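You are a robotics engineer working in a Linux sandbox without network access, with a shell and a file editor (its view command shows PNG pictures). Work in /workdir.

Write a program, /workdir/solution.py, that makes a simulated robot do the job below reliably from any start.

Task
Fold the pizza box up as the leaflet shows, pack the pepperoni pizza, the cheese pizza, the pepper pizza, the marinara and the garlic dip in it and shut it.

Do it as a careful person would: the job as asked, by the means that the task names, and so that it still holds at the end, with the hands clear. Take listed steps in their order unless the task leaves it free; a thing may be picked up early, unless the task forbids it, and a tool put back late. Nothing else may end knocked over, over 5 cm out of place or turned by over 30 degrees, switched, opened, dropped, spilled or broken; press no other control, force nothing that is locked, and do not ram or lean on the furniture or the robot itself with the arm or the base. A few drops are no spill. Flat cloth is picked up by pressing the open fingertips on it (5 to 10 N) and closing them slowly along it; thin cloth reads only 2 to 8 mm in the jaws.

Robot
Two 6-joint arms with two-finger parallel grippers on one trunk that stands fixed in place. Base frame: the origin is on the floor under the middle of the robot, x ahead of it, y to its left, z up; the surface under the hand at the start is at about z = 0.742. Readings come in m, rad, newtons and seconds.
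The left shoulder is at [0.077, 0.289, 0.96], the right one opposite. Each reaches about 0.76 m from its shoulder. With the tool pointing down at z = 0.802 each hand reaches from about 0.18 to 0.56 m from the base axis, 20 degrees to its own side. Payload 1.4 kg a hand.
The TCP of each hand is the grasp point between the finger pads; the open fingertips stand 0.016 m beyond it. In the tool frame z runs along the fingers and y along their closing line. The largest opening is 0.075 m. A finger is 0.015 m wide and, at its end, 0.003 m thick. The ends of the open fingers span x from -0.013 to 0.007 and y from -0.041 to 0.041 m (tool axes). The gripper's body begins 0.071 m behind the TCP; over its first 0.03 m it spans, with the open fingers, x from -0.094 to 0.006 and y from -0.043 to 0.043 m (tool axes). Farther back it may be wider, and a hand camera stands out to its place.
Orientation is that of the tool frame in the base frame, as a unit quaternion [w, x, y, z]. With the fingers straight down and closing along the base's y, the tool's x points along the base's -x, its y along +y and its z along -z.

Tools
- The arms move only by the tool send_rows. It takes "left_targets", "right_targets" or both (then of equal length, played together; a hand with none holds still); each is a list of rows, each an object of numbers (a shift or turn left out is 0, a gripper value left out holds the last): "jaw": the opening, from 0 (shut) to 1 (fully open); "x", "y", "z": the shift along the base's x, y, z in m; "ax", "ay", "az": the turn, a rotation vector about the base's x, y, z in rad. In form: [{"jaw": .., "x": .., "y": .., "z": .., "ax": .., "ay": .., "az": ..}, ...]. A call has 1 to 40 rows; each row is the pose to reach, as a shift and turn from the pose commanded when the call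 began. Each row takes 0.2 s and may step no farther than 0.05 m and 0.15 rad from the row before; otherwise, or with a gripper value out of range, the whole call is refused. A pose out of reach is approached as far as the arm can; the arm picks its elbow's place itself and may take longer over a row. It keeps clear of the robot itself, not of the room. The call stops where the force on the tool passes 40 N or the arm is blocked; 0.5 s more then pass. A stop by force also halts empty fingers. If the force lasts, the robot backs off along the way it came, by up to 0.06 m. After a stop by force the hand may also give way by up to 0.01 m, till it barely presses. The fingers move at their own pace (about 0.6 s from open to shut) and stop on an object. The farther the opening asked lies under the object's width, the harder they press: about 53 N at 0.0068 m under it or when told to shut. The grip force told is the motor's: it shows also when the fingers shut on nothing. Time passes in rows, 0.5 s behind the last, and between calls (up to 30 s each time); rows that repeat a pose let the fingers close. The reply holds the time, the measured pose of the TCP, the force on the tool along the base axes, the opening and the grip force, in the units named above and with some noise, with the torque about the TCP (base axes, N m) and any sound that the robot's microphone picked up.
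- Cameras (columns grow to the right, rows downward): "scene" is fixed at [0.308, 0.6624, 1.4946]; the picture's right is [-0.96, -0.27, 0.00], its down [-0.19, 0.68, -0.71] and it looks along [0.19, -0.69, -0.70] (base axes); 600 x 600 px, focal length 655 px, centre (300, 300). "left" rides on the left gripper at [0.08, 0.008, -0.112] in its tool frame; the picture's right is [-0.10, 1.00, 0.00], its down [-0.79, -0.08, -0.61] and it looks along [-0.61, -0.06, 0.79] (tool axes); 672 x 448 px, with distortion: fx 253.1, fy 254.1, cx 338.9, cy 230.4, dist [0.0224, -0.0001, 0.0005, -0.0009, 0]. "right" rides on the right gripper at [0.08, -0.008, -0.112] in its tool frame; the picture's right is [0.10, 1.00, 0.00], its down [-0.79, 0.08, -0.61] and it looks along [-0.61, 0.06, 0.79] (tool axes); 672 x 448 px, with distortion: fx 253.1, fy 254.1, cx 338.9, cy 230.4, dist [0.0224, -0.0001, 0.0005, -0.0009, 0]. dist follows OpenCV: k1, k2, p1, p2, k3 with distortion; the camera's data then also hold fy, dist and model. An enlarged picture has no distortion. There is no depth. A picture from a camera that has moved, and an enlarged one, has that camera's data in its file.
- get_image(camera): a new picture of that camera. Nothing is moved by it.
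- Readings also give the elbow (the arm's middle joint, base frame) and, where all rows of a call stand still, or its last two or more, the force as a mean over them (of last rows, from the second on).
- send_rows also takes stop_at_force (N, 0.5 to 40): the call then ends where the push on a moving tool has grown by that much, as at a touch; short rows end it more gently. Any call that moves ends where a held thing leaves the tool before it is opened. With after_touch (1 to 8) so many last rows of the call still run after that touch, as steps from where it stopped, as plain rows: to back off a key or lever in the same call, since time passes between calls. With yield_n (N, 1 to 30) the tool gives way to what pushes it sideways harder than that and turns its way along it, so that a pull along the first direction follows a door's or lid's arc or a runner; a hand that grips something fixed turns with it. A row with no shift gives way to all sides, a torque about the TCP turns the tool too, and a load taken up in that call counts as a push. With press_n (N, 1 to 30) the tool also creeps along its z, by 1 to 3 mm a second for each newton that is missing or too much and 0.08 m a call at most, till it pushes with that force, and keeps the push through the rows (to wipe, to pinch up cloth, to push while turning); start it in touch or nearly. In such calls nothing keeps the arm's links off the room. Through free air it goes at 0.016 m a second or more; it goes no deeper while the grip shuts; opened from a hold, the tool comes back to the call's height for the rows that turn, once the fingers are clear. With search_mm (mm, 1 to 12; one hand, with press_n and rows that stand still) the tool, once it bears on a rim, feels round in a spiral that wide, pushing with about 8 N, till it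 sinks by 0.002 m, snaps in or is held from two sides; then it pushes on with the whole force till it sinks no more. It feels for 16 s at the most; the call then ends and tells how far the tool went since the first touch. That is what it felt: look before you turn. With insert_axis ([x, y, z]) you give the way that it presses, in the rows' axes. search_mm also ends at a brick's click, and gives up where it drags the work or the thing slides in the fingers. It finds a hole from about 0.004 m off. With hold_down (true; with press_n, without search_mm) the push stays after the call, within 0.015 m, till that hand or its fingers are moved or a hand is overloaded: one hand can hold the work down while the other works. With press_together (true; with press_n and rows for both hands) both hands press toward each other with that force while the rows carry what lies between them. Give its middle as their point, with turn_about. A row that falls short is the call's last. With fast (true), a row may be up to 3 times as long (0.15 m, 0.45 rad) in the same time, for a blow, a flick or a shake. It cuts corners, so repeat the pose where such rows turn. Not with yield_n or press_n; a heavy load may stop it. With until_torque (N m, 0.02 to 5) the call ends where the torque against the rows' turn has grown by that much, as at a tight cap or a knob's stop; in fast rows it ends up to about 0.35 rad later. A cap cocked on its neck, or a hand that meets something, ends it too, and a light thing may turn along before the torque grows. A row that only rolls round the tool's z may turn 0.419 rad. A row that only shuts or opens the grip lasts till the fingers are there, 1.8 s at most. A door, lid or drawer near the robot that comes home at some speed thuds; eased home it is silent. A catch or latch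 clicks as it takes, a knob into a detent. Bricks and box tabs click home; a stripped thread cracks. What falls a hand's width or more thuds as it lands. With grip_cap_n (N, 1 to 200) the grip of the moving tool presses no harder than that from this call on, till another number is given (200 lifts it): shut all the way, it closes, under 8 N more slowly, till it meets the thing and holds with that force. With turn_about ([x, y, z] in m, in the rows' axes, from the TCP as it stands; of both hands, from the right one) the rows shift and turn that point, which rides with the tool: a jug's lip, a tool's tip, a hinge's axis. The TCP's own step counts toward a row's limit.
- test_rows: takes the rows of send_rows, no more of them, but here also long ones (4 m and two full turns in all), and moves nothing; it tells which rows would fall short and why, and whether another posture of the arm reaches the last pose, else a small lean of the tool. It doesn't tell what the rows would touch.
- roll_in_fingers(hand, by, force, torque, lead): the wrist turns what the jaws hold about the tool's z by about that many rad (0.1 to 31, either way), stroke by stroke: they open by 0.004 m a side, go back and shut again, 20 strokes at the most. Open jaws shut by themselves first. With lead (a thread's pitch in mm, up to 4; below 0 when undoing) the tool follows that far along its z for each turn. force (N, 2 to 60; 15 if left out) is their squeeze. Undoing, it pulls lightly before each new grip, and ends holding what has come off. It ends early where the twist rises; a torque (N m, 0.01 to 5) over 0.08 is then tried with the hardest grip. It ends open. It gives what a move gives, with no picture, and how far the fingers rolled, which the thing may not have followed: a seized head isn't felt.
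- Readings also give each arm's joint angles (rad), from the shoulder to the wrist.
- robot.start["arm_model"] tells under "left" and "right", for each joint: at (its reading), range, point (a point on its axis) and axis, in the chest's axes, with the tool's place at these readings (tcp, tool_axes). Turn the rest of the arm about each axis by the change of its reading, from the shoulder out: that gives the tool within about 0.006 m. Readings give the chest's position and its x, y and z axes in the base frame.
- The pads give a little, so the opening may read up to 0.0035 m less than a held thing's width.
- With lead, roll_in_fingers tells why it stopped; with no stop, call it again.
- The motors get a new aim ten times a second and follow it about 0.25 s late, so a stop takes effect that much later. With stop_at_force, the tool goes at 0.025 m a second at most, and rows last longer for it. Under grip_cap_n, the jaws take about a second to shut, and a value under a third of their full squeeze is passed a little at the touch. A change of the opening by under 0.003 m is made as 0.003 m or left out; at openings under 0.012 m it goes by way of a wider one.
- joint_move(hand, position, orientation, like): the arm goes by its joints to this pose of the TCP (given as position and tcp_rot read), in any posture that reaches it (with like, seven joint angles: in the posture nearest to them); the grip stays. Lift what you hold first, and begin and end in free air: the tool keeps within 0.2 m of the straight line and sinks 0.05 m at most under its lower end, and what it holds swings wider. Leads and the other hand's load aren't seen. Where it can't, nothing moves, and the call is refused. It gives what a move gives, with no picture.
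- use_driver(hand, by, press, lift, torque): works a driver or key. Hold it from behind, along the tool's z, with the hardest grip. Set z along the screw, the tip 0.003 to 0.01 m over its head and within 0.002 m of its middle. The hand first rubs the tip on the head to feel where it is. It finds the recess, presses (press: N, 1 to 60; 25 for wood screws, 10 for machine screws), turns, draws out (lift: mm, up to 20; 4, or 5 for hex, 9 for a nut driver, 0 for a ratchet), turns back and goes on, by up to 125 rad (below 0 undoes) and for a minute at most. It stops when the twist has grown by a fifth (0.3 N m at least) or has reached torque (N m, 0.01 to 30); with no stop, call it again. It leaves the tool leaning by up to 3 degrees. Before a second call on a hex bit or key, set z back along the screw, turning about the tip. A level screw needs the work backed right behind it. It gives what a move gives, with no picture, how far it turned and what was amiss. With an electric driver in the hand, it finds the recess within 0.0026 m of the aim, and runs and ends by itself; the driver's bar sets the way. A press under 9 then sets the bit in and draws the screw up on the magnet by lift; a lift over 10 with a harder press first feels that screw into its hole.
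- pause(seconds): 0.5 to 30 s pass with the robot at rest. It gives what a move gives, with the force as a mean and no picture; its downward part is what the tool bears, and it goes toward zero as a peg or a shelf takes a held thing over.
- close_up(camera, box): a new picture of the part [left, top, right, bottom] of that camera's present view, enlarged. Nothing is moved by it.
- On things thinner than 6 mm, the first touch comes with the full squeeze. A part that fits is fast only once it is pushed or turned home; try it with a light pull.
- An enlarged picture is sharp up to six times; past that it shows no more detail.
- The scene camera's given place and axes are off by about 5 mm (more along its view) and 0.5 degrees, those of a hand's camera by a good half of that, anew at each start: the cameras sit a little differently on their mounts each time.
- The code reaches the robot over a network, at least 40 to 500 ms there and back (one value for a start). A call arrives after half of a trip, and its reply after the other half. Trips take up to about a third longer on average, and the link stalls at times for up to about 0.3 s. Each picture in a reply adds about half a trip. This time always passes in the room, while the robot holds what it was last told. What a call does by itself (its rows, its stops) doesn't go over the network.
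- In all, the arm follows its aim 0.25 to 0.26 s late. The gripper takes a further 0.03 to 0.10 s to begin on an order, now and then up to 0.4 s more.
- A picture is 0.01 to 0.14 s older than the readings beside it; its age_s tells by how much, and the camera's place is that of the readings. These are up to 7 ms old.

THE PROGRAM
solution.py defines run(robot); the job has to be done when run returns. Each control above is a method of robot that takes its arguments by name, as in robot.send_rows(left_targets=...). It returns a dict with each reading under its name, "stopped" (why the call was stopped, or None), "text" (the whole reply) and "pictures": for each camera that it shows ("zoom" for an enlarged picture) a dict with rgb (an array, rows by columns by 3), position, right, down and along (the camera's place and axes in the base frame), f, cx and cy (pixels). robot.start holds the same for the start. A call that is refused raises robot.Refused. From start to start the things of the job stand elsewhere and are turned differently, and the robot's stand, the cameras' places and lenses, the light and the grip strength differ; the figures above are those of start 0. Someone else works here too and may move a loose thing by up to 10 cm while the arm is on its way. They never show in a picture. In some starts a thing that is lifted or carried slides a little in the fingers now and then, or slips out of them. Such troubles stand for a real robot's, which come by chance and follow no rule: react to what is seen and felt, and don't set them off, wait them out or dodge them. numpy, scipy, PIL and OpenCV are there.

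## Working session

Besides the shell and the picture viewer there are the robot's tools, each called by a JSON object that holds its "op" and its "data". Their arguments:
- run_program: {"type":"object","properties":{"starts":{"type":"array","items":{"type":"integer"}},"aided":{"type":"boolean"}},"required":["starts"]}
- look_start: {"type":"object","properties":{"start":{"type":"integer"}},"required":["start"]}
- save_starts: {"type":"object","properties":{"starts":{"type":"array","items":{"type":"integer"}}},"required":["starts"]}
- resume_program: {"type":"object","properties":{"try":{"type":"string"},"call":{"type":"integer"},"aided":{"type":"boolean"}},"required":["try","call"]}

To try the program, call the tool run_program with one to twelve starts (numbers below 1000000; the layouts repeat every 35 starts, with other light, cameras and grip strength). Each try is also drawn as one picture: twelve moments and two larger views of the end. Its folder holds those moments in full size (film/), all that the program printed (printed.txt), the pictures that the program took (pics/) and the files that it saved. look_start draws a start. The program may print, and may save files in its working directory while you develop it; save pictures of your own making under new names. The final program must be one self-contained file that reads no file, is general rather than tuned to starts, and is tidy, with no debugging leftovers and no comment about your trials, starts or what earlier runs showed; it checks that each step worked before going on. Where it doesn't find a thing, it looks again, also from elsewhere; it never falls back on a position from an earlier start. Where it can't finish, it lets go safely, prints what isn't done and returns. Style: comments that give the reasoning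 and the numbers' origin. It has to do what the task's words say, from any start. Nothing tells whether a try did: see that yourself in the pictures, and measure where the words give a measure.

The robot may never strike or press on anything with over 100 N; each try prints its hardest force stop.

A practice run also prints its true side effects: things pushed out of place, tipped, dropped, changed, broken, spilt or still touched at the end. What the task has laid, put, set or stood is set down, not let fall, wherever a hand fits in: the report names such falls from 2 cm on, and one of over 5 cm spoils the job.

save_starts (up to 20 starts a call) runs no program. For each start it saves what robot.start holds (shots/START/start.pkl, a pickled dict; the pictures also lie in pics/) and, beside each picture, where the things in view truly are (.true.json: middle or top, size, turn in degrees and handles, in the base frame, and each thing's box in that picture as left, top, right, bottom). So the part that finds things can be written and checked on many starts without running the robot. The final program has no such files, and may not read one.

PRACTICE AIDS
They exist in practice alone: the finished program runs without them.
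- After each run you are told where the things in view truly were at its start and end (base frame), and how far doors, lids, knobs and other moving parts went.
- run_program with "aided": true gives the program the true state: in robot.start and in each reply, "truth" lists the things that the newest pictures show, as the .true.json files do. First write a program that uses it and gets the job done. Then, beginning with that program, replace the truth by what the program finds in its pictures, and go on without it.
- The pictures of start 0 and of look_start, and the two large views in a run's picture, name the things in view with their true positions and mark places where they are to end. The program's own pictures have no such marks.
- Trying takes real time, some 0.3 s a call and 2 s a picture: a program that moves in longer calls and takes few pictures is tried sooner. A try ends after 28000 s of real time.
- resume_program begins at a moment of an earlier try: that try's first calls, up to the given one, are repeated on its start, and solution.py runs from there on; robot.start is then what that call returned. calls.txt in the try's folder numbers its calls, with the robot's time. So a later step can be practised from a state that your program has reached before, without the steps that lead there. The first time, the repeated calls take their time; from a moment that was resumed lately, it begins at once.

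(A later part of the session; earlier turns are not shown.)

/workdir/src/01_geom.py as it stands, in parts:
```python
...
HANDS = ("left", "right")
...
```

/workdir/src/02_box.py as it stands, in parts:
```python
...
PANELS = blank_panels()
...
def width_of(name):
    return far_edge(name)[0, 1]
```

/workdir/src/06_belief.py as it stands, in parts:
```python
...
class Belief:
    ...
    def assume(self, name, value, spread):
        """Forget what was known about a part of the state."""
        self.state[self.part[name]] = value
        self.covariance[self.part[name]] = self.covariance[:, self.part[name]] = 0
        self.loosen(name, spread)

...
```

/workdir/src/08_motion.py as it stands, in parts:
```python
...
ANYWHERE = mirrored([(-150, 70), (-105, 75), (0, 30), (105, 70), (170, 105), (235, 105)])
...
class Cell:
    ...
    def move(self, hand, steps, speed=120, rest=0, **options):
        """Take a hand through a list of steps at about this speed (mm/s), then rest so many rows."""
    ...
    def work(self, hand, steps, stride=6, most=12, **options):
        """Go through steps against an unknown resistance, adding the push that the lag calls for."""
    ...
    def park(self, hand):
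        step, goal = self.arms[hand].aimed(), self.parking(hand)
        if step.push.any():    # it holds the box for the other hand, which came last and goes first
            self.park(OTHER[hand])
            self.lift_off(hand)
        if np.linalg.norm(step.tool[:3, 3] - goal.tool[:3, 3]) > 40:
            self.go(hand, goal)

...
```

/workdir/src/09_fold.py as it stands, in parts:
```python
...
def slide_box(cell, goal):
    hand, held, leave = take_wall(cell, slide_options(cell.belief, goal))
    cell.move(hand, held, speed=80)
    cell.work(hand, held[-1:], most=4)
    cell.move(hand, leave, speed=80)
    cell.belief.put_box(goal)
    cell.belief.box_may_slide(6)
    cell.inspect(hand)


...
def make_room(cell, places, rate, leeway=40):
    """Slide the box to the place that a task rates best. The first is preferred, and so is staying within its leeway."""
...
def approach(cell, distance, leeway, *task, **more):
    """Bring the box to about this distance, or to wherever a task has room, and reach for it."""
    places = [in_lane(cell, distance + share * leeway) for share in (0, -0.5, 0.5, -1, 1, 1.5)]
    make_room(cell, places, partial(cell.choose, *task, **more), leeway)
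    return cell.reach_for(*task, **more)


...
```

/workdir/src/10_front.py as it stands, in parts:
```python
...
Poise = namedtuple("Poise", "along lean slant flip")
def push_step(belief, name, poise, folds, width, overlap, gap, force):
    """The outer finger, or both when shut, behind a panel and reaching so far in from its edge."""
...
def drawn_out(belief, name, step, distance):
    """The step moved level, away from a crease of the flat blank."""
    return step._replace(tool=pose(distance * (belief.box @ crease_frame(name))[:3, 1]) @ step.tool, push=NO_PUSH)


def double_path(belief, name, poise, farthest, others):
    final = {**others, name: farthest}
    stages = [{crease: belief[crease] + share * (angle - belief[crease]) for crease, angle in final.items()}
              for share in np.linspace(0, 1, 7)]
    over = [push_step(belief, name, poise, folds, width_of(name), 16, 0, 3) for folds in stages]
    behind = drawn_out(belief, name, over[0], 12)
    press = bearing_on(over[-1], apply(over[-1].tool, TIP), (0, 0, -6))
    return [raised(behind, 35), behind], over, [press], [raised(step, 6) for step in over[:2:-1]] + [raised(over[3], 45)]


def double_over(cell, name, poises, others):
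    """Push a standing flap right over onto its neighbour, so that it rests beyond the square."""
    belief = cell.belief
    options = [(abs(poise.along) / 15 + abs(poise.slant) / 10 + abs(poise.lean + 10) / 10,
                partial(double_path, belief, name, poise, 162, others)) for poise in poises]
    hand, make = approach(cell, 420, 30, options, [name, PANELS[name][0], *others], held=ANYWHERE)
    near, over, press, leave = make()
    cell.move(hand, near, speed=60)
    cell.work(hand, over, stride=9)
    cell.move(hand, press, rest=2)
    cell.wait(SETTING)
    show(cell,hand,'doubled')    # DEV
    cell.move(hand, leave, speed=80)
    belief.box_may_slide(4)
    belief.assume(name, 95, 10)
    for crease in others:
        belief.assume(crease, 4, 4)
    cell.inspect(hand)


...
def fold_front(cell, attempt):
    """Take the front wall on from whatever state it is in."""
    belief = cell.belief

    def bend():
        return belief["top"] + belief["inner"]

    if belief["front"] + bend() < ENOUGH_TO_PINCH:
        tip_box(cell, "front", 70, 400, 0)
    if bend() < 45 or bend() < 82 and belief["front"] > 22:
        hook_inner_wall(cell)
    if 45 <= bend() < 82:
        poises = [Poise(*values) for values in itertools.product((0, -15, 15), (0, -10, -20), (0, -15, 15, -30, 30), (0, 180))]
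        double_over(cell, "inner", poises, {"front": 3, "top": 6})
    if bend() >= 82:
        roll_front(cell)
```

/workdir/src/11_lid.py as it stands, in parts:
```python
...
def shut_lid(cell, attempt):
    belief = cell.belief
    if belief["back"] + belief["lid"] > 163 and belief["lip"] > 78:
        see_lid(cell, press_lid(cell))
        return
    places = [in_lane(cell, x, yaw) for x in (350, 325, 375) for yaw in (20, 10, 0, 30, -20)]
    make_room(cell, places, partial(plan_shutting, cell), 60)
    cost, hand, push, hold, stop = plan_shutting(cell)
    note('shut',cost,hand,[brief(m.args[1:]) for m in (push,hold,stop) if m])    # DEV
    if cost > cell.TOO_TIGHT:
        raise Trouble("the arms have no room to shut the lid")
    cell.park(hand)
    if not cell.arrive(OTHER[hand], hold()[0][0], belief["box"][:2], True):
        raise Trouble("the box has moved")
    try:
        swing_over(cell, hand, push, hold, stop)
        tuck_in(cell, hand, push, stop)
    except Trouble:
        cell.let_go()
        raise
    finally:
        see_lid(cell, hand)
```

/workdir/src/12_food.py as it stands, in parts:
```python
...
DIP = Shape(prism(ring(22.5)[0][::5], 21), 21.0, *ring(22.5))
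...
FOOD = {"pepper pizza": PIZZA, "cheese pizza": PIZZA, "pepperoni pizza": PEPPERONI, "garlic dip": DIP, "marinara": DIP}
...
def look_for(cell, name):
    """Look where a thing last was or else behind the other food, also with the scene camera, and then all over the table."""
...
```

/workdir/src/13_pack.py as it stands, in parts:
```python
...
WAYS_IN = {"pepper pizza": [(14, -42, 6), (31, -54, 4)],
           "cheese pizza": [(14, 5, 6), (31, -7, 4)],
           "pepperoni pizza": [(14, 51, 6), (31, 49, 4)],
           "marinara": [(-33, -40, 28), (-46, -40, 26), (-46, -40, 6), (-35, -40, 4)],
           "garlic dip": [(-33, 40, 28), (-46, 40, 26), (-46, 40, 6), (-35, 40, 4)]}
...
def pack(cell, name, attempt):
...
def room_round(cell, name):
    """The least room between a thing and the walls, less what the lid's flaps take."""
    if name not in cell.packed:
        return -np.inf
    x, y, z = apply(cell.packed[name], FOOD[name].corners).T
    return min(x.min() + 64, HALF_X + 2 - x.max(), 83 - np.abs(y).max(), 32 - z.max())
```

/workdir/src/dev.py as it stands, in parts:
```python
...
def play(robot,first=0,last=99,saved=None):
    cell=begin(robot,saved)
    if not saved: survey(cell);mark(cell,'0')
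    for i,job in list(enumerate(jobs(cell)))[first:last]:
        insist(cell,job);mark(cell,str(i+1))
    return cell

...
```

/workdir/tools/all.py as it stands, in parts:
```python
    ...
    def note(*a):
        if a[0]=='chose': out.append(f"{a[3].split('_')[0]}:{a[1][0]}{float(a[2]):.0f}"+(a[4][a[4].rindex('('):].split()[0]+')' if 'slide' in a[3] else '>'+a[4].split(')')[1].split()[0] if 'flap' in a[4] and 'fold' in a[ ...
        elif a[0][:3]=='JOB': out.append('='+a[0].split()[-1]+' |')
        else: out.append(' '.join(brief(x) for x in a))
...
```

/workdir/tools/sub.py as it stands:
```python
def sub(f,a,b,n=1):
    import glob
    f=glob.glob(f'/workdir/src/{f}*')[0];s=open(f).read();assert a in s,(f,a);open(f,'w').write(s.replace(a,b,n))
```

```bash
cd /workdir && python3 - <<'E'
exec(open('tools/sub.py').read())
sub('10','''def double_path(belief, name, poise, farthest, others):
    final = {**others, name: farthest}
    stages = [{crease: belief[crease] + share * (angle - belief[crease]) for crease, angle in final.items()}
              for share in np.linspace(0, 1, 7)]
    over = [push_step(belief, name, poise, folds, width_of(name), 16, 0, 3) for folds in stages]
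    behind = drawn_out(belief, name, over[0], 12)
''','''def double_path(belief, poise):
    """At first the push also raises the front wall. The finger rises with it, or it would lose its lever."""
    stages = [{}] + [{"front": front, "top": 6, "inner": inner}
                     for front, inner in ((15, max(belief["inner"], 70)), (17, 88), (15, 107), (12, 126), (7, 144), (3, 162))]
    over = [push_step(belief, "inner", poise, folds, width_of("inner"), 16, 0, 3) for folds in stages]
    behind = drawn_out(belief, "inner", over[0], 12)
''')
sub('10','''def double_over(cell, name, poises, others):
    """Push a standing flap right over onto its neighbour, so that it rests beyond the square."""
    belief = cell.belief
    options = [(abs(poise.along) / 15 + abs(poise.slant) / 10 + abs(poise.lean + 10) / 10,
                partial(double_path, belief, name, poise, 162, others)) for poise in poises]
    hand, make = approach(cell, 420, 30, options, [name, PANELS[name][0], *others], held=ANYWHERE)
''','''def double_inner_wall(cell):
    """Push the standing inner wall right over onto the front wall, so that it rests beyond the square."""
    belief = cell.belief
    options = [(abs(along) / 15 + abs(slant) / 10 + abs(lean + 10) / 10, partial(double_path, belief, Poise(along, lean, slant, flip)))
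               for along, lean, slant, flip in itertools.product((0, -15, 15), (0, -10, -20), (0, -15, 15, -30, 30), (0, 180))]
    hand, make = approach(cell, 420, 30, options, ("inner", "top", "front"), held=ANYWHERE)
''')
sub('10','''    belief.assume(name, 95, 10)
    for crease in others:
''','''    belief.assume("inner", 95, 10)
    for crease in ("front", "top"):
''')
sub('10','''        poises = [Poise(*values) for values in itertools.product((0, -15, 15), (0, -10, -20), (0, -15, 15, -30, 30), (0, 180))]
        double_over(cell, "inner", poises, {"front": 3, "top": 6})
''','''        double_inner_wall(cell)
''')
sub('09','''    cell.move(hand, held, speed=80)
    cell.work(hand, held[-1:], most=4)''','''    cell.move(hand, held, speed=25 if cell.packed else 80)    # jerks shift the food
    cell.work(hand, held[-1:], most=4)''')
sub('11','''    make_room(cell, places, partial(plan_shutting, cell), 60)
''','''    make_room(cell, places, partial(plan_shutting, cell), 60)
    if attempt == 0 and repack_dips(cell):
        make_room(cell, places, partial(plan_shutting, cell), 60)
''')
open('src/13_pack.py','a').write('''

def repack_dips(cell):
    """Move back the dips that have slid to where the lid's front flap comes down, and tell whether there were any."""
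    dips = [name for name in WAYS_IN if FOOD[name] is DIP]
    for name in dips:
        look_for(cell, name)
    strays = [name for name in dips if room_round(cell, name) < 0.5]
    for name in strays:
        pack(cell, name, 0)
    return bool(strays)
''')
E
grep -h "look" runs/093_start1{08,10,14,16}/log.txt | grep -c . ; tools/lg 093_start114 6 7 | grep -A3 doubled | cut -c1-160;  tools/lg 093_start106 6 7 | grep -A3 doubled | cut -c1-160; cat tools/all.py | head -60; grep -n "MARK \(6\|16\) " runs/093_start{105,113,77,109}/log.txt
```

```text
325
#320 doubled r tip [-107.3 0.1 9.3] err [-2.2 0.1 -0.1] rot [-0.1 0.7 0.2] F [-1.2 0. 6.9] gap 0.0/0.4 T top=11
 look 326_right q=0.96 E dbox=[6.7 3.6 -2.6 0.5] 
chose left 4.1 roll_path ((0 -24 38 180)) [20. -35. 0.]
 look 328_right q=0.93 T front=13 inner=93
#324 doubled r tip [-104.8 2.5 9.3] err [0.4 2.5 -0.2] rot [0.4 0.3 0.2] F [-1.2 0.1 5.3] gap 0.0/0.6 T top=12
chose left 9.0 roll_path ((0 -24 38 180)) [28. -18. 0.]
 look 332_right q=0.93 T front=12 inner=93
 look 335_left q=0.91 T top=3
import os;os.environ['OPENBLAS_NUM_THREADS']='1'
# all.py first last layouts... : the jobs offline, with ideal results
import sys,time
exec(open('/workdir/tools/off.py').read());VERB=False
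_mv=Cell.move
def _move(s,h,steps,*a,**k):
    _mv(s,h,steps,*a,**k)
    if steps[-1].push[2]<-22 and steps[-1].gap==0: s.clicks+=2
    if steps[-1].squeeze and 'inner' in steps[-1].folds: s.belief.reading[h+'_finger_gap']=.009
Cell.move=_move
_rf=Cell.reach_for
def _rf2(s,*a,**k):
    global VERB
    c,h,m,hold=s.choose(*a,**k)
    if c>float(os.environ.get('C',999)): print('  ',h,m and brief(m.args[1:4]),s.belief['box'][[0,1,5]].round(),end='');VERB=True;s.choose(*a,**k);VERB=False
    return _rf(s,*a,**k)
if 'C' in os.environ: Cell.reach_for=_rf2
for n in map(int,sys.argv[1:]):
    out=[];t=time.time()
    def note(*a):
        if a[0]=='chose': out.append(f"{a[3].split('_')[0]}:{a[1][0]}{float(a[2]):.0f}"+(a[4][a[4].rindex('('):].split()[0]+')' if 'slide' in a[3] else '>'+a[4].split(')')[1].split()[0] if 'flap' in a[4] and 'fold' in a[3] else ''))
        elif a[0][:3]=='JOB': out.append('='+a[0].split()[-1]+' |')
        else: out.append(' '.join(brief(x) for x in a))
    c=fake(n);c.belief.covariance*=.01;p=c.belief['box'][[0,1,5]].round()
    try:
        with_food(c,n)
        for j in jobs(c):
            insist(c,j)
    except Trouble as e: out.append(f'FAIL {e}')
    'C' in os.environ or print(n,p,' '.join(out),f'{time.time()-t:.0f}s',flush=True)
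runs/093_start105/log.txt:107:MARK 6 call 317 t 1216.00
runs/093_start105/log.txt:327:MARK 16 call 962 t 2958.00
runs/093_start113/log.txt:82:MARK 6 call 293 t 1246.30
runs/093_start113/log.txt:330:MARK 16 call 1005 t 3511.20
runs/093_start77/log.txt:87:MARK 6 call 275 t 1206.10
runs/093_start77/log.txt:278:MARK 16 call 760 t 2720.80
runs/093_start109/log.txt:88:MARK 6 call 252 t 1006.50
runs/093_start109/log.txt:276:MARK 16 call 749 t 2490.20
```

```bash
cd /workdir && cat > exp.py <<'E'
_rd=repack_dips
def repack_dips(cell):
    r=_rd(cell);k=int(abs(_S['start']['left_position'][1])*1e4)%3
    note('repacked',r,k,[round(room_round(cell,n),1) for n in WAYS_IN])
    if not r and k<2:
        n=('marinara','garlic dip')[k];pack(cell,n,0);note('forced',n,round(room_round(cell,n),1));return True
    return r
@guarded
def run(robot):
    cell=play(robot)
    for h in HANDS: cell.park(h)
E
./mk && sed -n 40,60p src/dev.py && (python3 tools/all.py 0 & python3 tools/all.py 8; wait)
```

```text
    _pk.dump((pre,{k:v for k,v in view.__dict__.items() if k!='tree'},_S['truth'],{k:v for k,v in _S['start'].items() if k!='pictures'}),open(f'look_{n}.pkl','wb'))
    ok=_see(self,view,*a)
    e,t=errs(self) if ok else "LOST",truth()
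    if e or t or len(_S['q'])>1 or self.share<.85: note(f"  look {n} q={'/'.join(_S['q'])}",e,t)
    return ok
Belief.see_box=_see_box
def snap(cell,p=(0,0,20),r=130,cam='scene'):
    v=cell.close_up(apply(cell.belief.box,p),r) if cam=='scene' else cell.picture(cam)
    cv2.imwrite(f"snap_{_S['calls']:03}.jpg",v.rgb[...,::-1]);note('  snap',_S['calls'],truth())
def mark(cell,name):
    cell.belief.reading=cell.robot.pause(seconds=.5)
    d={k:v for k,v in cell.__dict__.items() if k not in('robot','belief','arms','scene')};d['_locked']=cell.belief.locked
    _pk.dump((_S['start'],cell.belief.state,cell.belief.covariance,{h:(a.command,a.joints,a.heading,tuple(a.step)) for h,a in cell.arms.items()},d,_S['calls']),open(f'mark_{name}.pkl','wb'))
    note('MARK',name,'call',_S['calls'],'t',cell.belief.reading['time'])
def begin(robot,saved=None):
    robot=Spy(robot);_S['start']=now=robot.start
    if saved is None: return Cell(robot)
    robot.start,x,P,arms,d,_S['calls']=_pk.load(open(saved,'rb'));_S['start']=robot.start
    cell=Cell(robot);cell.__dict__.update(d);b=cell.belief;b.state,b.covariance,b.reading=x,P,now;b.locked=d.get('_locked',set())
    for h,a in cell.arms.items(): a.command,a.joints,a.heading,s=arms[h];a.step=Step(*s);a.step=a.step._replace(push=np.r_[a.step.push,0,0,0][:6])
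    return cell
0 [ 313. -191.   -6.] prise:r0 prise:r0 fold:r0 =93 | slide:r0(400) prise:r12 prise:r10 fold:r12 =93 | fold:l28 =38 | fold:l3 =85 | fold:r29 =56 | fold:r13 =85 | fold:r9 =76 | fold:r14 =93 | fold:r37 =46 | fold:r17 =88 | tip:r4 slide:r0(420) fold:l14 double:l4 roll:l7 ridge 4 (-70 20 0) =1 | slide:r0(252) prise:r0 prise:r0 fold:r14>155 =93 | prise:r2 prise:r1 fold:r15>155 =93 | prise:r0 prise:r0 fold:r2 =67 | slide:r0(340) tip:r4 raise:l11 =48 | pack:r0 =4 | slide:r1(373) pack:l2 =4 | rake:l5 pack:r1 =4 | pack:r1 =7 | pack:r1 =7 | slide:r1(350) shut 13 left ((1 49 48 0 67) (-1 0 33) (1 12 -75 22)) =179 | 63s
8 [ 366. -204.  -10.] prise:r0 prise:r0 fold:r0 =93 | prise:r12 prise:r10 fold:r12 =93 | slide:r0(340) fold:r8 =83 | slide:r0(430) fold:r20 =56 | fold:r9 =85 | fold:r9 =76 | fold:r12 =93 | fold:r31 =46 | fold:r10 =88 | tip:r0 slide:r0(420) fold:l14 double:l4 roll:l7 ridge 4 (-55 20 0) =1 | slide:r0(252) prise:r0 prise:r0 fold:r14>155 =93 | prise:r2 prise:r1 fold:r17>155 =93 | prise:r0 prise:r0 fold:r1 =67 | slide:r0(340) tip:r4 slide:r0(295) raise:l12 =48 | slide:r1(373) pack:r0 =4 | pack:r1 =4 | pack:l2 =4 | pack:r1 =7 | pack:r1 =7 | slide:r1(350) shut 13 left ((1 49 48 0 67) (-1 0 33) (1 12 -75 22)) =179 | 66s
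```

{"op": "run_program", "data": {"starts": [105,113,77,111,112,115,117,119,120,121,123,124], "aided": true}}

```text
start 105: the program ran to its end; ended at 2799 s after 841 calls; force stops 1, the hardest at 40 N; side effects: pepper pizza was let fall 4 cm into its place; picture: runs/094_start105/film.png
truly, at the start (base frame, m): pizza box middle [0.313, -0.191, 0.741], turned -96.0 degrees; pepperoni pizza middle [0.594, 0.025, 0.757], turned -93.0 degrees; pizza box inside top [0.315, -0.191, 0.743], turned -96.0 degrees; cheese pizza middle [0.521, 0.03, 0.757], turned -91.0 degrees; pepper pizza middle [0.447, 0.034, 0.757], turned -94.0 degrees; marinara middle [0.377, 0.079, 0.758], turned -94.0 degrees; garlic dip middle [0.372, -0.001, 0.758], turned -94.0 degrees; pizza box back wall middle [0.414, -0.201, 0.741], turned to -0.0 degrees (shut 90.0, open 0.0); pizza box right side middle [0.302, -0.306, 0.741], turned to 0.0 degrees (shut 90.0, open 0.0); pizza box left side middle [0.325, -0.075, 0.741], turned to 0.0 degrees (shut 90.0, open 0.0); pizza box front wall middle [0.213, -0.18, 0.741], turned to -0.0 degrees (shut 90.0, open 0.0); pizza box right back ear middle [0.402, -0.316, 0.741], turned to 0.0 degrees (shut 90.0, open 0.0); pizza box left back ear middle [0.425, -0.085, 0.741], turned to 0.0 degrees (shut 90.0, open 0.0); pizza box wall top middle [0.185, -0.177, 0.741], turned to -0.0 degrees (shut 90.0, open 0.0); pizza box lid middle [0.51, -0.211, 0.741], turned to 0.0 degrees (shut 90.0, open 0.0); pizza box right front ear middle [0.2, -0.296, 0.741], turned to -0.0 degrees (shut 90.0, open 0.0)
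truly, at the end (base frame, m): pizza box middle [0.275, -0.329, 0.741], turned -88.0 degrees; pepperoni pizza middle [0.595, 0.025, 0.757], turned -93.0 degrees; pizza box inside top [0.277, -0.329, 0.743], turned -88.0 degrees; cheese pizza middle [0.516, 0.032, 0.757], turned -91.0 degrees; pepper pizza middle [0.346, -0.209, 0.761], turned -175.0 degrees; marinara middle [0.378, 0.078, 0.758], turned -94.0 degrees; garlic dip middle [0.373, -0.001, 0.758], turned -94.0 degrees; pizza box lid flap middle [0.495, -0.322, 0.883], turned to 62.6 degrees (shut 90.0, open 0.0); pizza box left lid wing middle [0.433, -0.239, 0.834], turned to 94.4 degrees (shut 90.0, open 0.0); pizza box lid middle [0.445, -0.324, 0.818], turned to -0.1 degrees (shut 90.0, open 0.0); pizza box right lid wing middle [0.438, -0.41, 0.834], turned to 92.6 degrees (shut 90.0, open 0.0); orange t-shirt middle [0.44, 0.286, 0.766], its own corners (two of the hem, then the upper outer ends) [[0.457, 0.229, 0.745], [0.414, 0.259, 0.741], [0.474, 0.292, 0.741], [0.295, 0.299, 0.747]], the middle of its top edge [0.406, 0.329, 0.741], 20% lying open; pizza box left back ear middle [0.348, -0.263, 0.766], turned to 87.2 degrees (shut 90.0, open 0.0); pizza box wall top middle [0.202, -0.331, 0.79], turned to 88.1 degrees (shut 90.0, open 0.0); pizza box right back ear middle [0.349, -0.391, 0.766], turned to 91.7 degrees (shut 90.0, open 0.0); pizza box back wall middle [0.371, -0.326, 0.757], turned to 39.6 degrees (shut 90.0, open 0.0)
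truly, parts that move: pizza box back wall turns from 90 (shut) to 0 (open) degrees: -0 at the start, -2.3 to 87.6 on the way, 39.6 at the end; pizza box right side turns from 90 (shut) to 0 (open) degrees: 0 at the start, 0 to 151.8 on the way, 90.4 at the end; pizza box left side turns from 90 (shut) to 0 (open) degrees: 0 at the start, 0 to 154.1 on the way, 90.4 at the end; pizza box front wall turns from 90 (shut) to 0 (open) degrees: -0 at the start, -4.2 to 90.7 on the way, 89.4 at the end; pizza box right back ear turns from 90 (shut) to 0 (open) degrees: 0 at the start, -43.5 to 154.7 on the way, 91.7 at the end; pizza box left back ear turns from 90 (shut) to 0 (open) degrees: 0 at the start, -51.9 to 146.1 on the way, 87.2 at the end; pizza box wall top turns from 90 (shut) to 0 (open) degrees: -0 at the start, -0.3 to 89.9 on the way, 88.1 at the end; pizza box lid turns from 90 (shut) to 0 (open) degrees: 0 at the start, -0.4 to 5 on the way, -0.1 at the end
Trouble when trying to fold the left side up: stopped in row 5 (right hand): the force on the tool passed its limit at 40 N (the readings are from after the stop); the commanded pose is now the measured one
Trouble when trying to pack the pepper pizza: the pepper pizza isn't in the right hand
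Trouble when trying to pack the pepper pizza: the pepper pizza isn't to be found
Trouble when trying to pack the pepper pizza: the pepper pizza isn't to be found
Trouble when trying to pack the pepper pizza: the pepper pizza isn't to be found
Trouble when trying to pack the pepper pizza: the pepper pizza isn't to be found

start 113: the program ran to its end; ended at 3089 s after 835 calls; force stops 0; side effects: none; picture: runs/094_start113/film.png
truly, at the start (base frame, m): pizza box middle [0.366, -0.204, 0.733], turned -100.0 degrees; pepperoni pizza middle [0.534, 0.052, 0.748], turned -91.0 degrees; pizza box inside top [0.368, -0.204, 0.734], turned -100.0 degrees; cheese pizza middle [0.46, 0.054, 0.748], turned -89.0 degrees; pepper pizza middle [0.386, 0.056, 0.748], turned -92.0 degrees; marinara middle [0.315, 0.098, 0.75], turned -91.0 degrees; garlic dip middle [0.313, 0.018, 0.75], turned -91.0 degrees; pizza box front wall middle [0.267, -0.187, 0.733], turned to -0.0 degrees (shut 90.0, open 0.0); pizza box wall top middle [0.239, -0.182, 0.733], turned to -0.0 degrees (shut 90.0, open 0.0); pizza box right side middle [0.347, -0.318, 0.733], turned to 0.0 degrees (shut 90.0, open 0.0); pizza box left side middle [0.386, -0.089, 0.733], turned to 0.0 degrees (shut 90.0, open 0.0); pizza box inner wall middle [0.212, -0.178, 0.733], turned to 0.0 degrees (shut 90.0, open 0.0); pizza box back wall middle [0.466, -0.221, 0.733], turned to -0.0 degrees (shut 90.0, open 0.0); pizza box right front ear middle [0.246, -0.301, 0.733], turned to -0.0 degrees (shut 90.0, open 0.0); pizza box left front ear middle [0.285, -0.072, 0.733], turned to -0.0 degrees (shut 90.0, open 0.0); wooden serving board middle [0.419, 0.055, 0.735], turned -91.0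 degrees
truly, at the end (base frame, m): pizza box middle [0.352, -0.201, 0.733], turned -71.0 degrees; pizza box inside top [0.353, -0.201, 0.734], turned -71.0 degrees; cheese pizza middle [0.384, -0.195, 0.743], turned -160.0 degrees; pepper pizza middle [0.397, -0.242, 0.743], turned -160.0 degrees; garlic dip middle [0.302, -0.177, 0.745], turned -22.0 degrees; folded orange t-shirt middle [0.307, -0.471, 0.762], turned -92.0 degrees; orange t-shirt middle [0.338, 0.302, 0.758], its own corners (two of the hem, then the upper outer ends) [[0.361, 0.247, 0.737], [0.315, 0.273, 0.733], [0.372, 0.312, 0.732], [0.192, 0.301, 0.738]], the middle of its top edge [0.3, 0.342, 0.733], 20% lying open; pizza box right side middle [0.382, -0.287, 0.757], turned to 90.3 degrees (shut 90.0, open 0.0); pizza box right lid wing middle [0.384, -0.281, 0.76], turned to 91.7 degrees (shut 90.0, open 0.0); folded orange t-shirt middle [0.307, -0.477, 0.741], turned -93.0 degrees; pizza box wall top middle [0.283, -0.226, 0.782], turned to 86.3 degrees (shut 90.0, open 0.0); pizza box front wall middle [0.279, -0.227, 0.757], turned to 89.4 degrees (shut 90.0, open 0.0); pizza box inner wall middle [0.286, -0.224, 0.758], turned to 92.9 degrees (shut 90.0, open 0.0); pizza box lid flap middle [0.29, -0.223, 0.756], turned to 86.1 degrees (shut 90.0, open 0.0); pizza box lid middle [0.358, -0.199, 0.779], turned to 93.7 degrees (shut 90.0, open 0.0); pizza box right back ear middle [0.442, -0.237, 0.757], turned to 89.5 degrees (shut 90.0, open 0.0)
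truly, parts that move: pizza box front wall turns from 90 (shut) to 0 (open) degrees: -0 at the start, -0.4 to 90.7 on the way, 89.4 at the end; pizza box wall top turns from 90 (shut) to 0 (open) degrees: -0 at the start, -0.3 to 88.3 on the way, 86.3 at the end; pizza box right side turns from 90 (shut) to 0 (open) degrees: 0 at the start, 0 to 151.7 on the way, 90.3 at the end; pizza box left side turns from 90 (shut) to 0 (open) degrees: 0 at the start, 0 to 154.7 on the way, 89.5 at the end; pizza box inner wall turns from 90 (shut) to 0 (open) degrees: 0 at the start, 0 to 154.9 on the way, 92.9 at the end; pizza box back wall turns from 90 (shut) to 0 (open) degrees: -0 at the start, -1.3 to 90.5 on the way, 88.4 at the end; pizza box right front ear turns from 90 (shut) to 0 (open) degrees: -0 at the start, -42.7 to 139.8 on the way, 89.6 at the end; pizza box left front ear turns from 90 (shut) to 0 (open) degrees: -0 at the start, -53.5 to 137.4 on the way, 89.6 at the end

start 77: the program ran to its end; ended at 3029 s after 865 calls; force stops 0; side effects: none; picture: runs/094_start77/film.png
truly, at the start (base frame, m): pizza box middle [0.356, -0.136, 0.732], turned -105.0 degrees; pepperoni pizza middle [0.659, 0.075, 0.748], turned -93.0 degrees; pizza box inside top [0.358, -0.137, 0.733], turned -105.0 degrees; cheese pizza middle [0.586, 0.08, 0.748], turned -91.0 degrees; pepper pizza middle [0.512, 0.086, 0.748], turned -94.0 degrees; marinara middle [0.443, 0.131, 0.749], turned -94.0 degrees; garlic dip middle [0.437, 0.051, 0.749], turned -94.0 degrees; pizza box back wall middle [0.454, -0.163, 0.732], turned to -0.0 degrees (shut 90.0, open 0.0); pizza box right side middle [0.325, -0.248, 0.732], turned to 0.0 degrees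 (shut 90.0, open 0.0); pizza box front wall middle [0.259, -0.109, 0.732], turned to -0.0 degrees (shut 90.0, open 0.0); pizza box left side middle [0.387, -0.024, 0.732], turned to 0.0 degrees (shut 90.0, open 0.0); pizza box wall top middle [0.232, -0.102, 0.732], turned to -0.0 degrees (shut 90.0, open 0.0); pizza box right back ear middle [0.423, -0.275, 0.732], turned to 0.0 degrees (shut 90.0, open 0.0); pizza box right front ear middle [0.227, -0.221, 0.732], turned to -0.0 degrees (shut 90.0, open 0.0); pizza box left back ear middle [0.484, -0.051, 0.732], turned to 0.0 degrees (shut 90.0, open 0.0); pizza box inner wall middle [0.206, -0.095, 0.732], turned to -0.0 degrees (shut 90.0, open 0.0)
truly, at the end (base frame, m): pizza box middle [0.335, -0.128, 0.732], turned -78.0 degrees; pizza box inside top [0.336, -0.128, 0.733], turned -78.0 degrees; pepper pizza middle [0.374, -0.177, 0.743], turned 12.0 degrees; marinara middle [0.307, -0.176, 0.744], turned 8.0 degrees; garlic dip middle [0.29, -0.097, 0.744], turned 9.0 degrees; folded orange t-shirt middle [0.379, -0.428, 0.761], turned -94.0 degrees; folded orange t-shirt middle [0.376, -0.435, 0.74], turned -96.0 degrees; orange t-shirt middle [0.473, 0.335, 0.757], its own corners (two of the hem, then the upper outer ends) [[0.491, 0.278, 0.736], [0.447, 0.308, 0.732], [0.507, 0.341, 0.731], [0.327, 0.346, 0.737]], the middle of its top edge [0.438, 0.378, 0.732], 20% lying open; pizza box right side middle [0.354, -0.218, 0.756], turned to 89.3 degrees (shut 90.0, open 0.0); pizza box right lid wing middle [0.357, -0.211, 0.761], turned to 92.9 degrees (shut 90.0, open 0.0); pizza box right front ear middle [0.276, -0.204, 0.757], turned to 89.6 degrees (shut 90.0, open 0.0); pizza box wall top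 middle [0.263, -0.143, 0.781], turned to 86.4 degrees (shut 90.0, open 0.0); pizza box lid middle [0.342, -0.127, 0.78], turned to 93.1 degrees (shut 90.0, open 0.0); pizza box lid flap middle [0.271, -0.142, 0.759], turned to 86.6 degrees (shut 90.0, open 0.0); pizza box inner wall middle [0.267, -0.143, 0.757], turned to 92.7 degrees (shut 90.0, open 0.0); pizza box front wall middle [0.26, -0.144, 0.756], turned to 89.4 degrees (shut 90.0, open 0.0)
truly, parts that move: pizza box back wall turns from 90 (shut) to 0 (open) degrees: -0 at the start, -1.3 to 90.5 on the way, 87.5 at the end; pizza box right side turns from 90 (shut) to 0 (open) degrees: 0 at the start, 0 to 144.7 on the way, 89.3 at the end; pizza box front wall turns from 90 (shut) to 0 (open) degrees: -0 at the start, -3.2 to 90.7 on the way, 89.4 at the end; pizza box left side turns from 90 (shut) to 0 (open) degrees: 0 at the start, 0 to 152 on the way, 89.5 at the end; pizza box wall top turns from 90 (shut) to 0 (open) degrees: -0 at the start, -0.4 to 88.4 on the way, 86.4 at the end; pizza box right back ear turns from 90 (shut) to 0 (open) degrees: 0 at the start, -19.9 to 153.9 on the way, 90 at the end; pizza box right front ear turns from 90 (shut) to 0 (open) degrees: -0 at the start, -19.6 to 139.9 on the way, 89.6 at the end; pizza box left back ear turns from 90 (shut) to 0 (open) degrees: 0 at the start, -44.4 to 146.9 on the way, 89.4 at the end

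start 111: the program ran to its end; ended at 3006 s after 916 calls; force stops 1, the hardest at 40 N; side effects: none; picture: runs/094_start111/film.png
truly, at the start (base frame, m): pizza box middle [0.375, -0.102, 0.745], turned -97.0 degrees; pepperoni pizza middle [0.534, 0.157, 0.761], turned -84.0 degrees; pizza box inside top [0.377, -0.102, 0.746], turned -97.0 degrees; cheese pizza middle [0.46, 0.15, 0.761], turned -82.0 degrees; pepper pizza middle [0.387, 0.144, 0.761], turned -85.0 degrees; marinara middle [0.311, 0.178, 0.762], turned -85.0 degrees; garlic dip middle [0.318, 0.098, 0.762], turned -85.0 degrees; wooden serving board middle [0.42, 0.147, 0.747], turned -85.0 degrees; pizza box front wall middle [0.274, -0.09, 0.745], turned to -0.0 degrees (shut 90.0, open 0.0); pizza box wall top middle [0.247, -0.087, 0.745], turned to -0.0 degrees (shut 90.0, open 0.0); pizza box inner wall middle [0.22, -0.083, 0.745], turned to 0.0 degrees (shut 90.0, open 0.0); pizza box left front ear middle [0.287, 0.025, 0.745], turned to -0.0 degrees (shut 90.0, open 0.0); pizza box left side middle [0.389, 0.013, 0.745], turned to 0.0 degrees (shut 90.0, open 0.0); pizza box right front ear middle [0.259, -0.205, 0.745], turned to -0.0 degrees (shut 90.0, open 0.0); orange t-shirt middle [0.316, 0.389, 0.77], its own corners (two of the hem, then the upper outer ends) [[0.342, 0.335, 0.749], [0.294, 0.359, 0.745], [0.349, 0.4, 0.744], [0.17, 0.38, 0.75]], the middle of its top edge [0.276, 0.427, 0.745], 20% lying open; yo-yo middle [0.529, 0.286, 0.759], turned -87.0 degrees
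truly, at the end (base frame, m): pizza box middle [0.355, -0.097, 0.745], turned -67.0 degrees; pizza box inside top [0.357, -0.096, 0.746], turned -67.0 degrees; cheese pizza middle [0.383, -0.094, 0.756], turned 22.0 degrees; pepper pizza middle [0.405, -0.139, 0.756], turned 23.0 degrees; marinara middle [0.338, -0.15, 0.757], turned 28.0 degrees; garlic dip middle [0.305, -0.072, 0.757], turned 30.0 degrees; folded orange t-shirt middle [0.329, -0.38, 0.774], turned -86.0 degrees; orange t-shirt middle [0.316, 0.389, 0.77], its own corners (two of the hem, then the upper outer ends) [[0.342, 0.335, 0.749], [0.294, 0.359, 0.745], [0.349, 0.4, 0.744], [0.17, 0.38, 0.75]], the middle of its top edge [0.276, 0.427, 0.745], 20% lying open; folded orange t-shirt middle [0.327, -0.389, 0.753], turned -89.0 degrees; crayons middle [0.513, 0.39, 0.753], turned -81.0 degrees; pizza box right side middle [0.391, -0.181, 0.769], turned to 89.4 degrees (shut 90.0, open 0.0); pizza box right lid wing middle [0.392, -0.174, 0.773], turned to 93.7 degrees (shut 90.0, open 0.0); prize tray middle [0.53, -0.34, 0.758], turned -84.0 degrees; yo-yo middle [0.529, 0.286, 0.759], turned -87.0 degrees; pizza box wall top middle [0.288, -0.125, 0.794], turned to 84.7 degrees (shut 90.0, open 0.0); pizza box front wall middle [0.285, -0.126, 0.769], turned to 89.4 degrees (shut 90.0, open 0.0)
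truly, parts that move: pizza box front wall turns from 90 (shut) to 0 (open) degrees: -0 at the start, -0.2 to 90.7 on the way, 89.4 at the end; pizza box wall top turns from 90 (shut) to 0 (open) degrees: -0 at the start, -0.4 to 86.8 on the way, 84.7 at the end; pizza box inner wall turns from 90 (shut) to 0 (open) degrees: 0 at the start, 0 to 154.9 on the way, 94.4 at the end; pizza box left front ear turns from 90 (shut) to 0 (open) degrees: -0 at the start, -45.5 to 140.3 on the way, 89.6 at the end; pizza box left side turns from 90 (shut) to 0 (open) degrees: 0 at the start, 0 to 152.4 on the way, 89.4 at the end; pizza box right front ear turns from 90 (shut) to 0 (open) degrees: -0 at the start, -33.6 to 139.6 on the way, 89.6 at the end; pizza box right side turns from 90 (shut) to 0 (open) degrees: 0 at the start, 0 to 149.5 on the way, 89.4 at the end; pizza box right back ear turns from 90 (shut) to 0 (open) degrees: 0 at the start, -34.1 to 155.7 on the way, 89.8 at the end
Trouble when trying to fold the left side up: stopped in row 4 (right hand): the force on the tool passed its limit at 40 N (the readings are from after the stop); the commanded pose is now the measured one

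start 112: the program ran to its end; ended at 2812 s after 844 calls; force stops 0; side effects: none; picture: runs/094_start112/film.png
truly, at the start (base frame, m): pizza box middle [0.356, -0.136, 0.736], turned -105.0 degrees; pepperoni pizza middle [0.659, 0.075, 0.752], turned -93.0 degrees; pizza box inside top [0.358, -0.137, 0.738], turned -105.0 degrees; cheese pizza middle [0.586, 0.08, 0.752], turned -91.0 degrees; pepper pizza middle [0.512, 0.086, 0.752], turned -94.0 degrees; marinara middle [0.443, 0.131, 0.753], turned -94.0 degrees; garlic dip middle [0.437, 0.051, 0.753], turned -94.0 degrees; pizza box back wall middle [0.454, -0.163, 0.736], turned to -0.0 degrees (shut 90.0, open 0.0); pizza box right side middle [0.325, -0.248, 0.736], turned to 0.0 degrees (shut 90.0, open 0.0); pizza box front wall middle [0.259, -0.109, 0.736], turned to -0.0 degrees (shut 90.0, open 0.0); pizza box left side middle [0.387, -0.024, 0.736], turned to 0.0 degrees (shut 90.0, open 0.0); pizza box wall top middle [0.232, -0.102, 0.736], turned to -0.0 degrees (shut 90.0, open 0.0); pizza box right back ear middle [0.423, -0.275, 0.736], turned to 0.0 degrees (shut 90.0, open 0.0); pizza box right front ear middle [0.227, -0.221, 0.736], turned to -0.0 degrees (shut 90.0, open 0.0); pizza box left back ear middle [0.484, -0.051, 0.736], turned to 0.0 degrees (shut 90.0, open 0.0); pizza box inner wall middle [0.206, -0.095, 0.736], turned to -0.0 degrees (shut 90.0, open 0.0)
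truly, at the end (base frame, m): pizza box middle [0.337, -0.132, 0.736], turned -78.0 degrees; pizza box inside top [0.339, -0.131, 0.738], turned -78.0 degrees; pepper pizza middle [0.377, -0.179, 0.747], turned 12.0 degrees; marinara middle [0.31, -0.18, 0.748], turned 5.0 degrees; garlic dip middle [0.292, -0.099, 0.748], turned 5.0 degrees; folded orange t-shirt middle [0.378, -0.428, 0.766], turned -94.0 degrees; folded orange t-shirt middle [0.376, -0.435, 0.745], turned -96.0 degrees; pizza box right side middle [0.357, -0.221, 0.761], turned to 89.3 degrees (shut 90.0, open 0.0); orange t-shirt middle [0.473, 0.335, 0.761], its own corners (two of the hem, then the upper outer ends) [[0.491, 0.278, 0.74], [0.447, 0.308, 0.736], [0.507, 0.341, 0.736], [0.327, 0.346, 0.742]], the middle of its top edge [0.438, 0.378, 0.736], 20% lying open; pizza box right lid wing middle [0.359, -0.214, 0.766], turned to 94.0 degrees (shut 90.0, open 0.0); pizza box right front ear middle [0.279, -0.208, 0.761], turned to 89.6 degrees (shut 90.0, open 0.0); pizza box wall top middle [0.265, -0.147, 0.785], turned to 86.5 degrees (shut 90.0, open 0.0); pizza box right back ear middle [0.423, -0.179, 0.761], turned to 89.4 degrees (shut 90.0, open 0.0); pizza box lid middle [0.344, -0.13, 0.785], turned to 92.9 degrees (shut 90.0, open 0.0); pizza box lid flap middle [0.274, -0.145, 0.764], turned to 86.7 degrees (shut 90.0, open 0.0); pizza box inner wall middle [0.269, -0.146, 0.762], turned to 92.7 degrees (shut 90.0, open 0.0)
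truly, parts that move: pizza box back wall turns from 90 (shut) to 0 (open) degrees: -0 at the start, -1.3 to 90.5 on the way, 87.5 at the end; pizza box right side turns from 90 (shut) to 0 (open) degrees: 0 at the start, 0 to 146 on the way, 89.3 at the end; pizza box front wall turns from 90 (shut) to 0 (open) degrees: -0 at the start, -4.6 to 90.7 on the way, 89.4 at the end; pizza box left side turns from 90 (shut) to 0 (open) degrees: 0 at the start, 0 to 153 on the way, 89.3 at the end; pizza box wall top turns from 90 (shut) to 0 (open) degrees: -0 at the start, -0.4 to 88.4 on the way, 86.5 at the end; pizza box right back ear turns from 90 (shut) to 0 (open) degrees: 0 at the start, -23.2 to 154.2 on the way, 89.4 at the end; pizza box right front ear turns from 90 (shut) to 0 (open) degrees: -0 at the start, -22.9 to 139.7 on the way, 89.6 at the end; pizza box left back ear turns from 90 (shut) to 0 (open) degrees: 0 at the start, -48 to 146.9 on the way, 89.4 at the end

start 115: the program ran to its end; ended at 2861 s after 803 calls; force stops 0; side effects: none; picture: runs/094_start115/film.png
truly, at the start (base frame, m): pizza box middle [0.381, -0.158, 0.744], turned -94.0 degrees; pepperoni pizza middle [0.582, 0.08, 0.759], turned -96.0 degrees; pizza box inside top [0.383, -0.158, 0.745], turned -94.0 degrees; cheese pizza middle [0.509, 0.088, 0.759], turned -94.0 degrees; pepper pizza middle [0.435, 0.096, 0.759], turned -97.0 degrees; marinara middle [0.368, 0.144, 0.761], turned -96.0 degrees; garlic dip middle [0.359, 0.065, 0.761], turned -96.0 degrees; pizza box front wall middle [0.28, -0.152, 0.744], turned to -0.0 degrees (shut 90.0, open 0.0); pizza box left front ear middle [0.286, -0.036, 0.744], turned to -0.0 degrees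 (shut 90.0, open 0.0); pizza box wall top middle [0.252, -0.15, 0.744], turned to -0.0 degrees (shut 90.0, open 0.0); pizza box left side middle [0.388, -0.042, 0.744], turned to 0.0 degrees (shut 90.0, open 0.0); pizza box inner wall middle [0.225, -0.148, 0.744], turned to 0.0 degrees (shut 90.0, open 0.0); wooden serving board middle [0.468, 0.093, 0.746], turned -96.0 degrees; pizza box right front ear middle [0.271, -0.268, 0.744], turned to -0.0 degrees (shut 90.0, open 0.0); pizza box back wall middle [0.482, -0.165, 0.744], turned to -0.0 degrees (shut 90.0, open 0.0); pizza box left back ear middle [0.489, -0.049, 0.744], turned to 0.0 degrees (shut 90.0, open 0.0)
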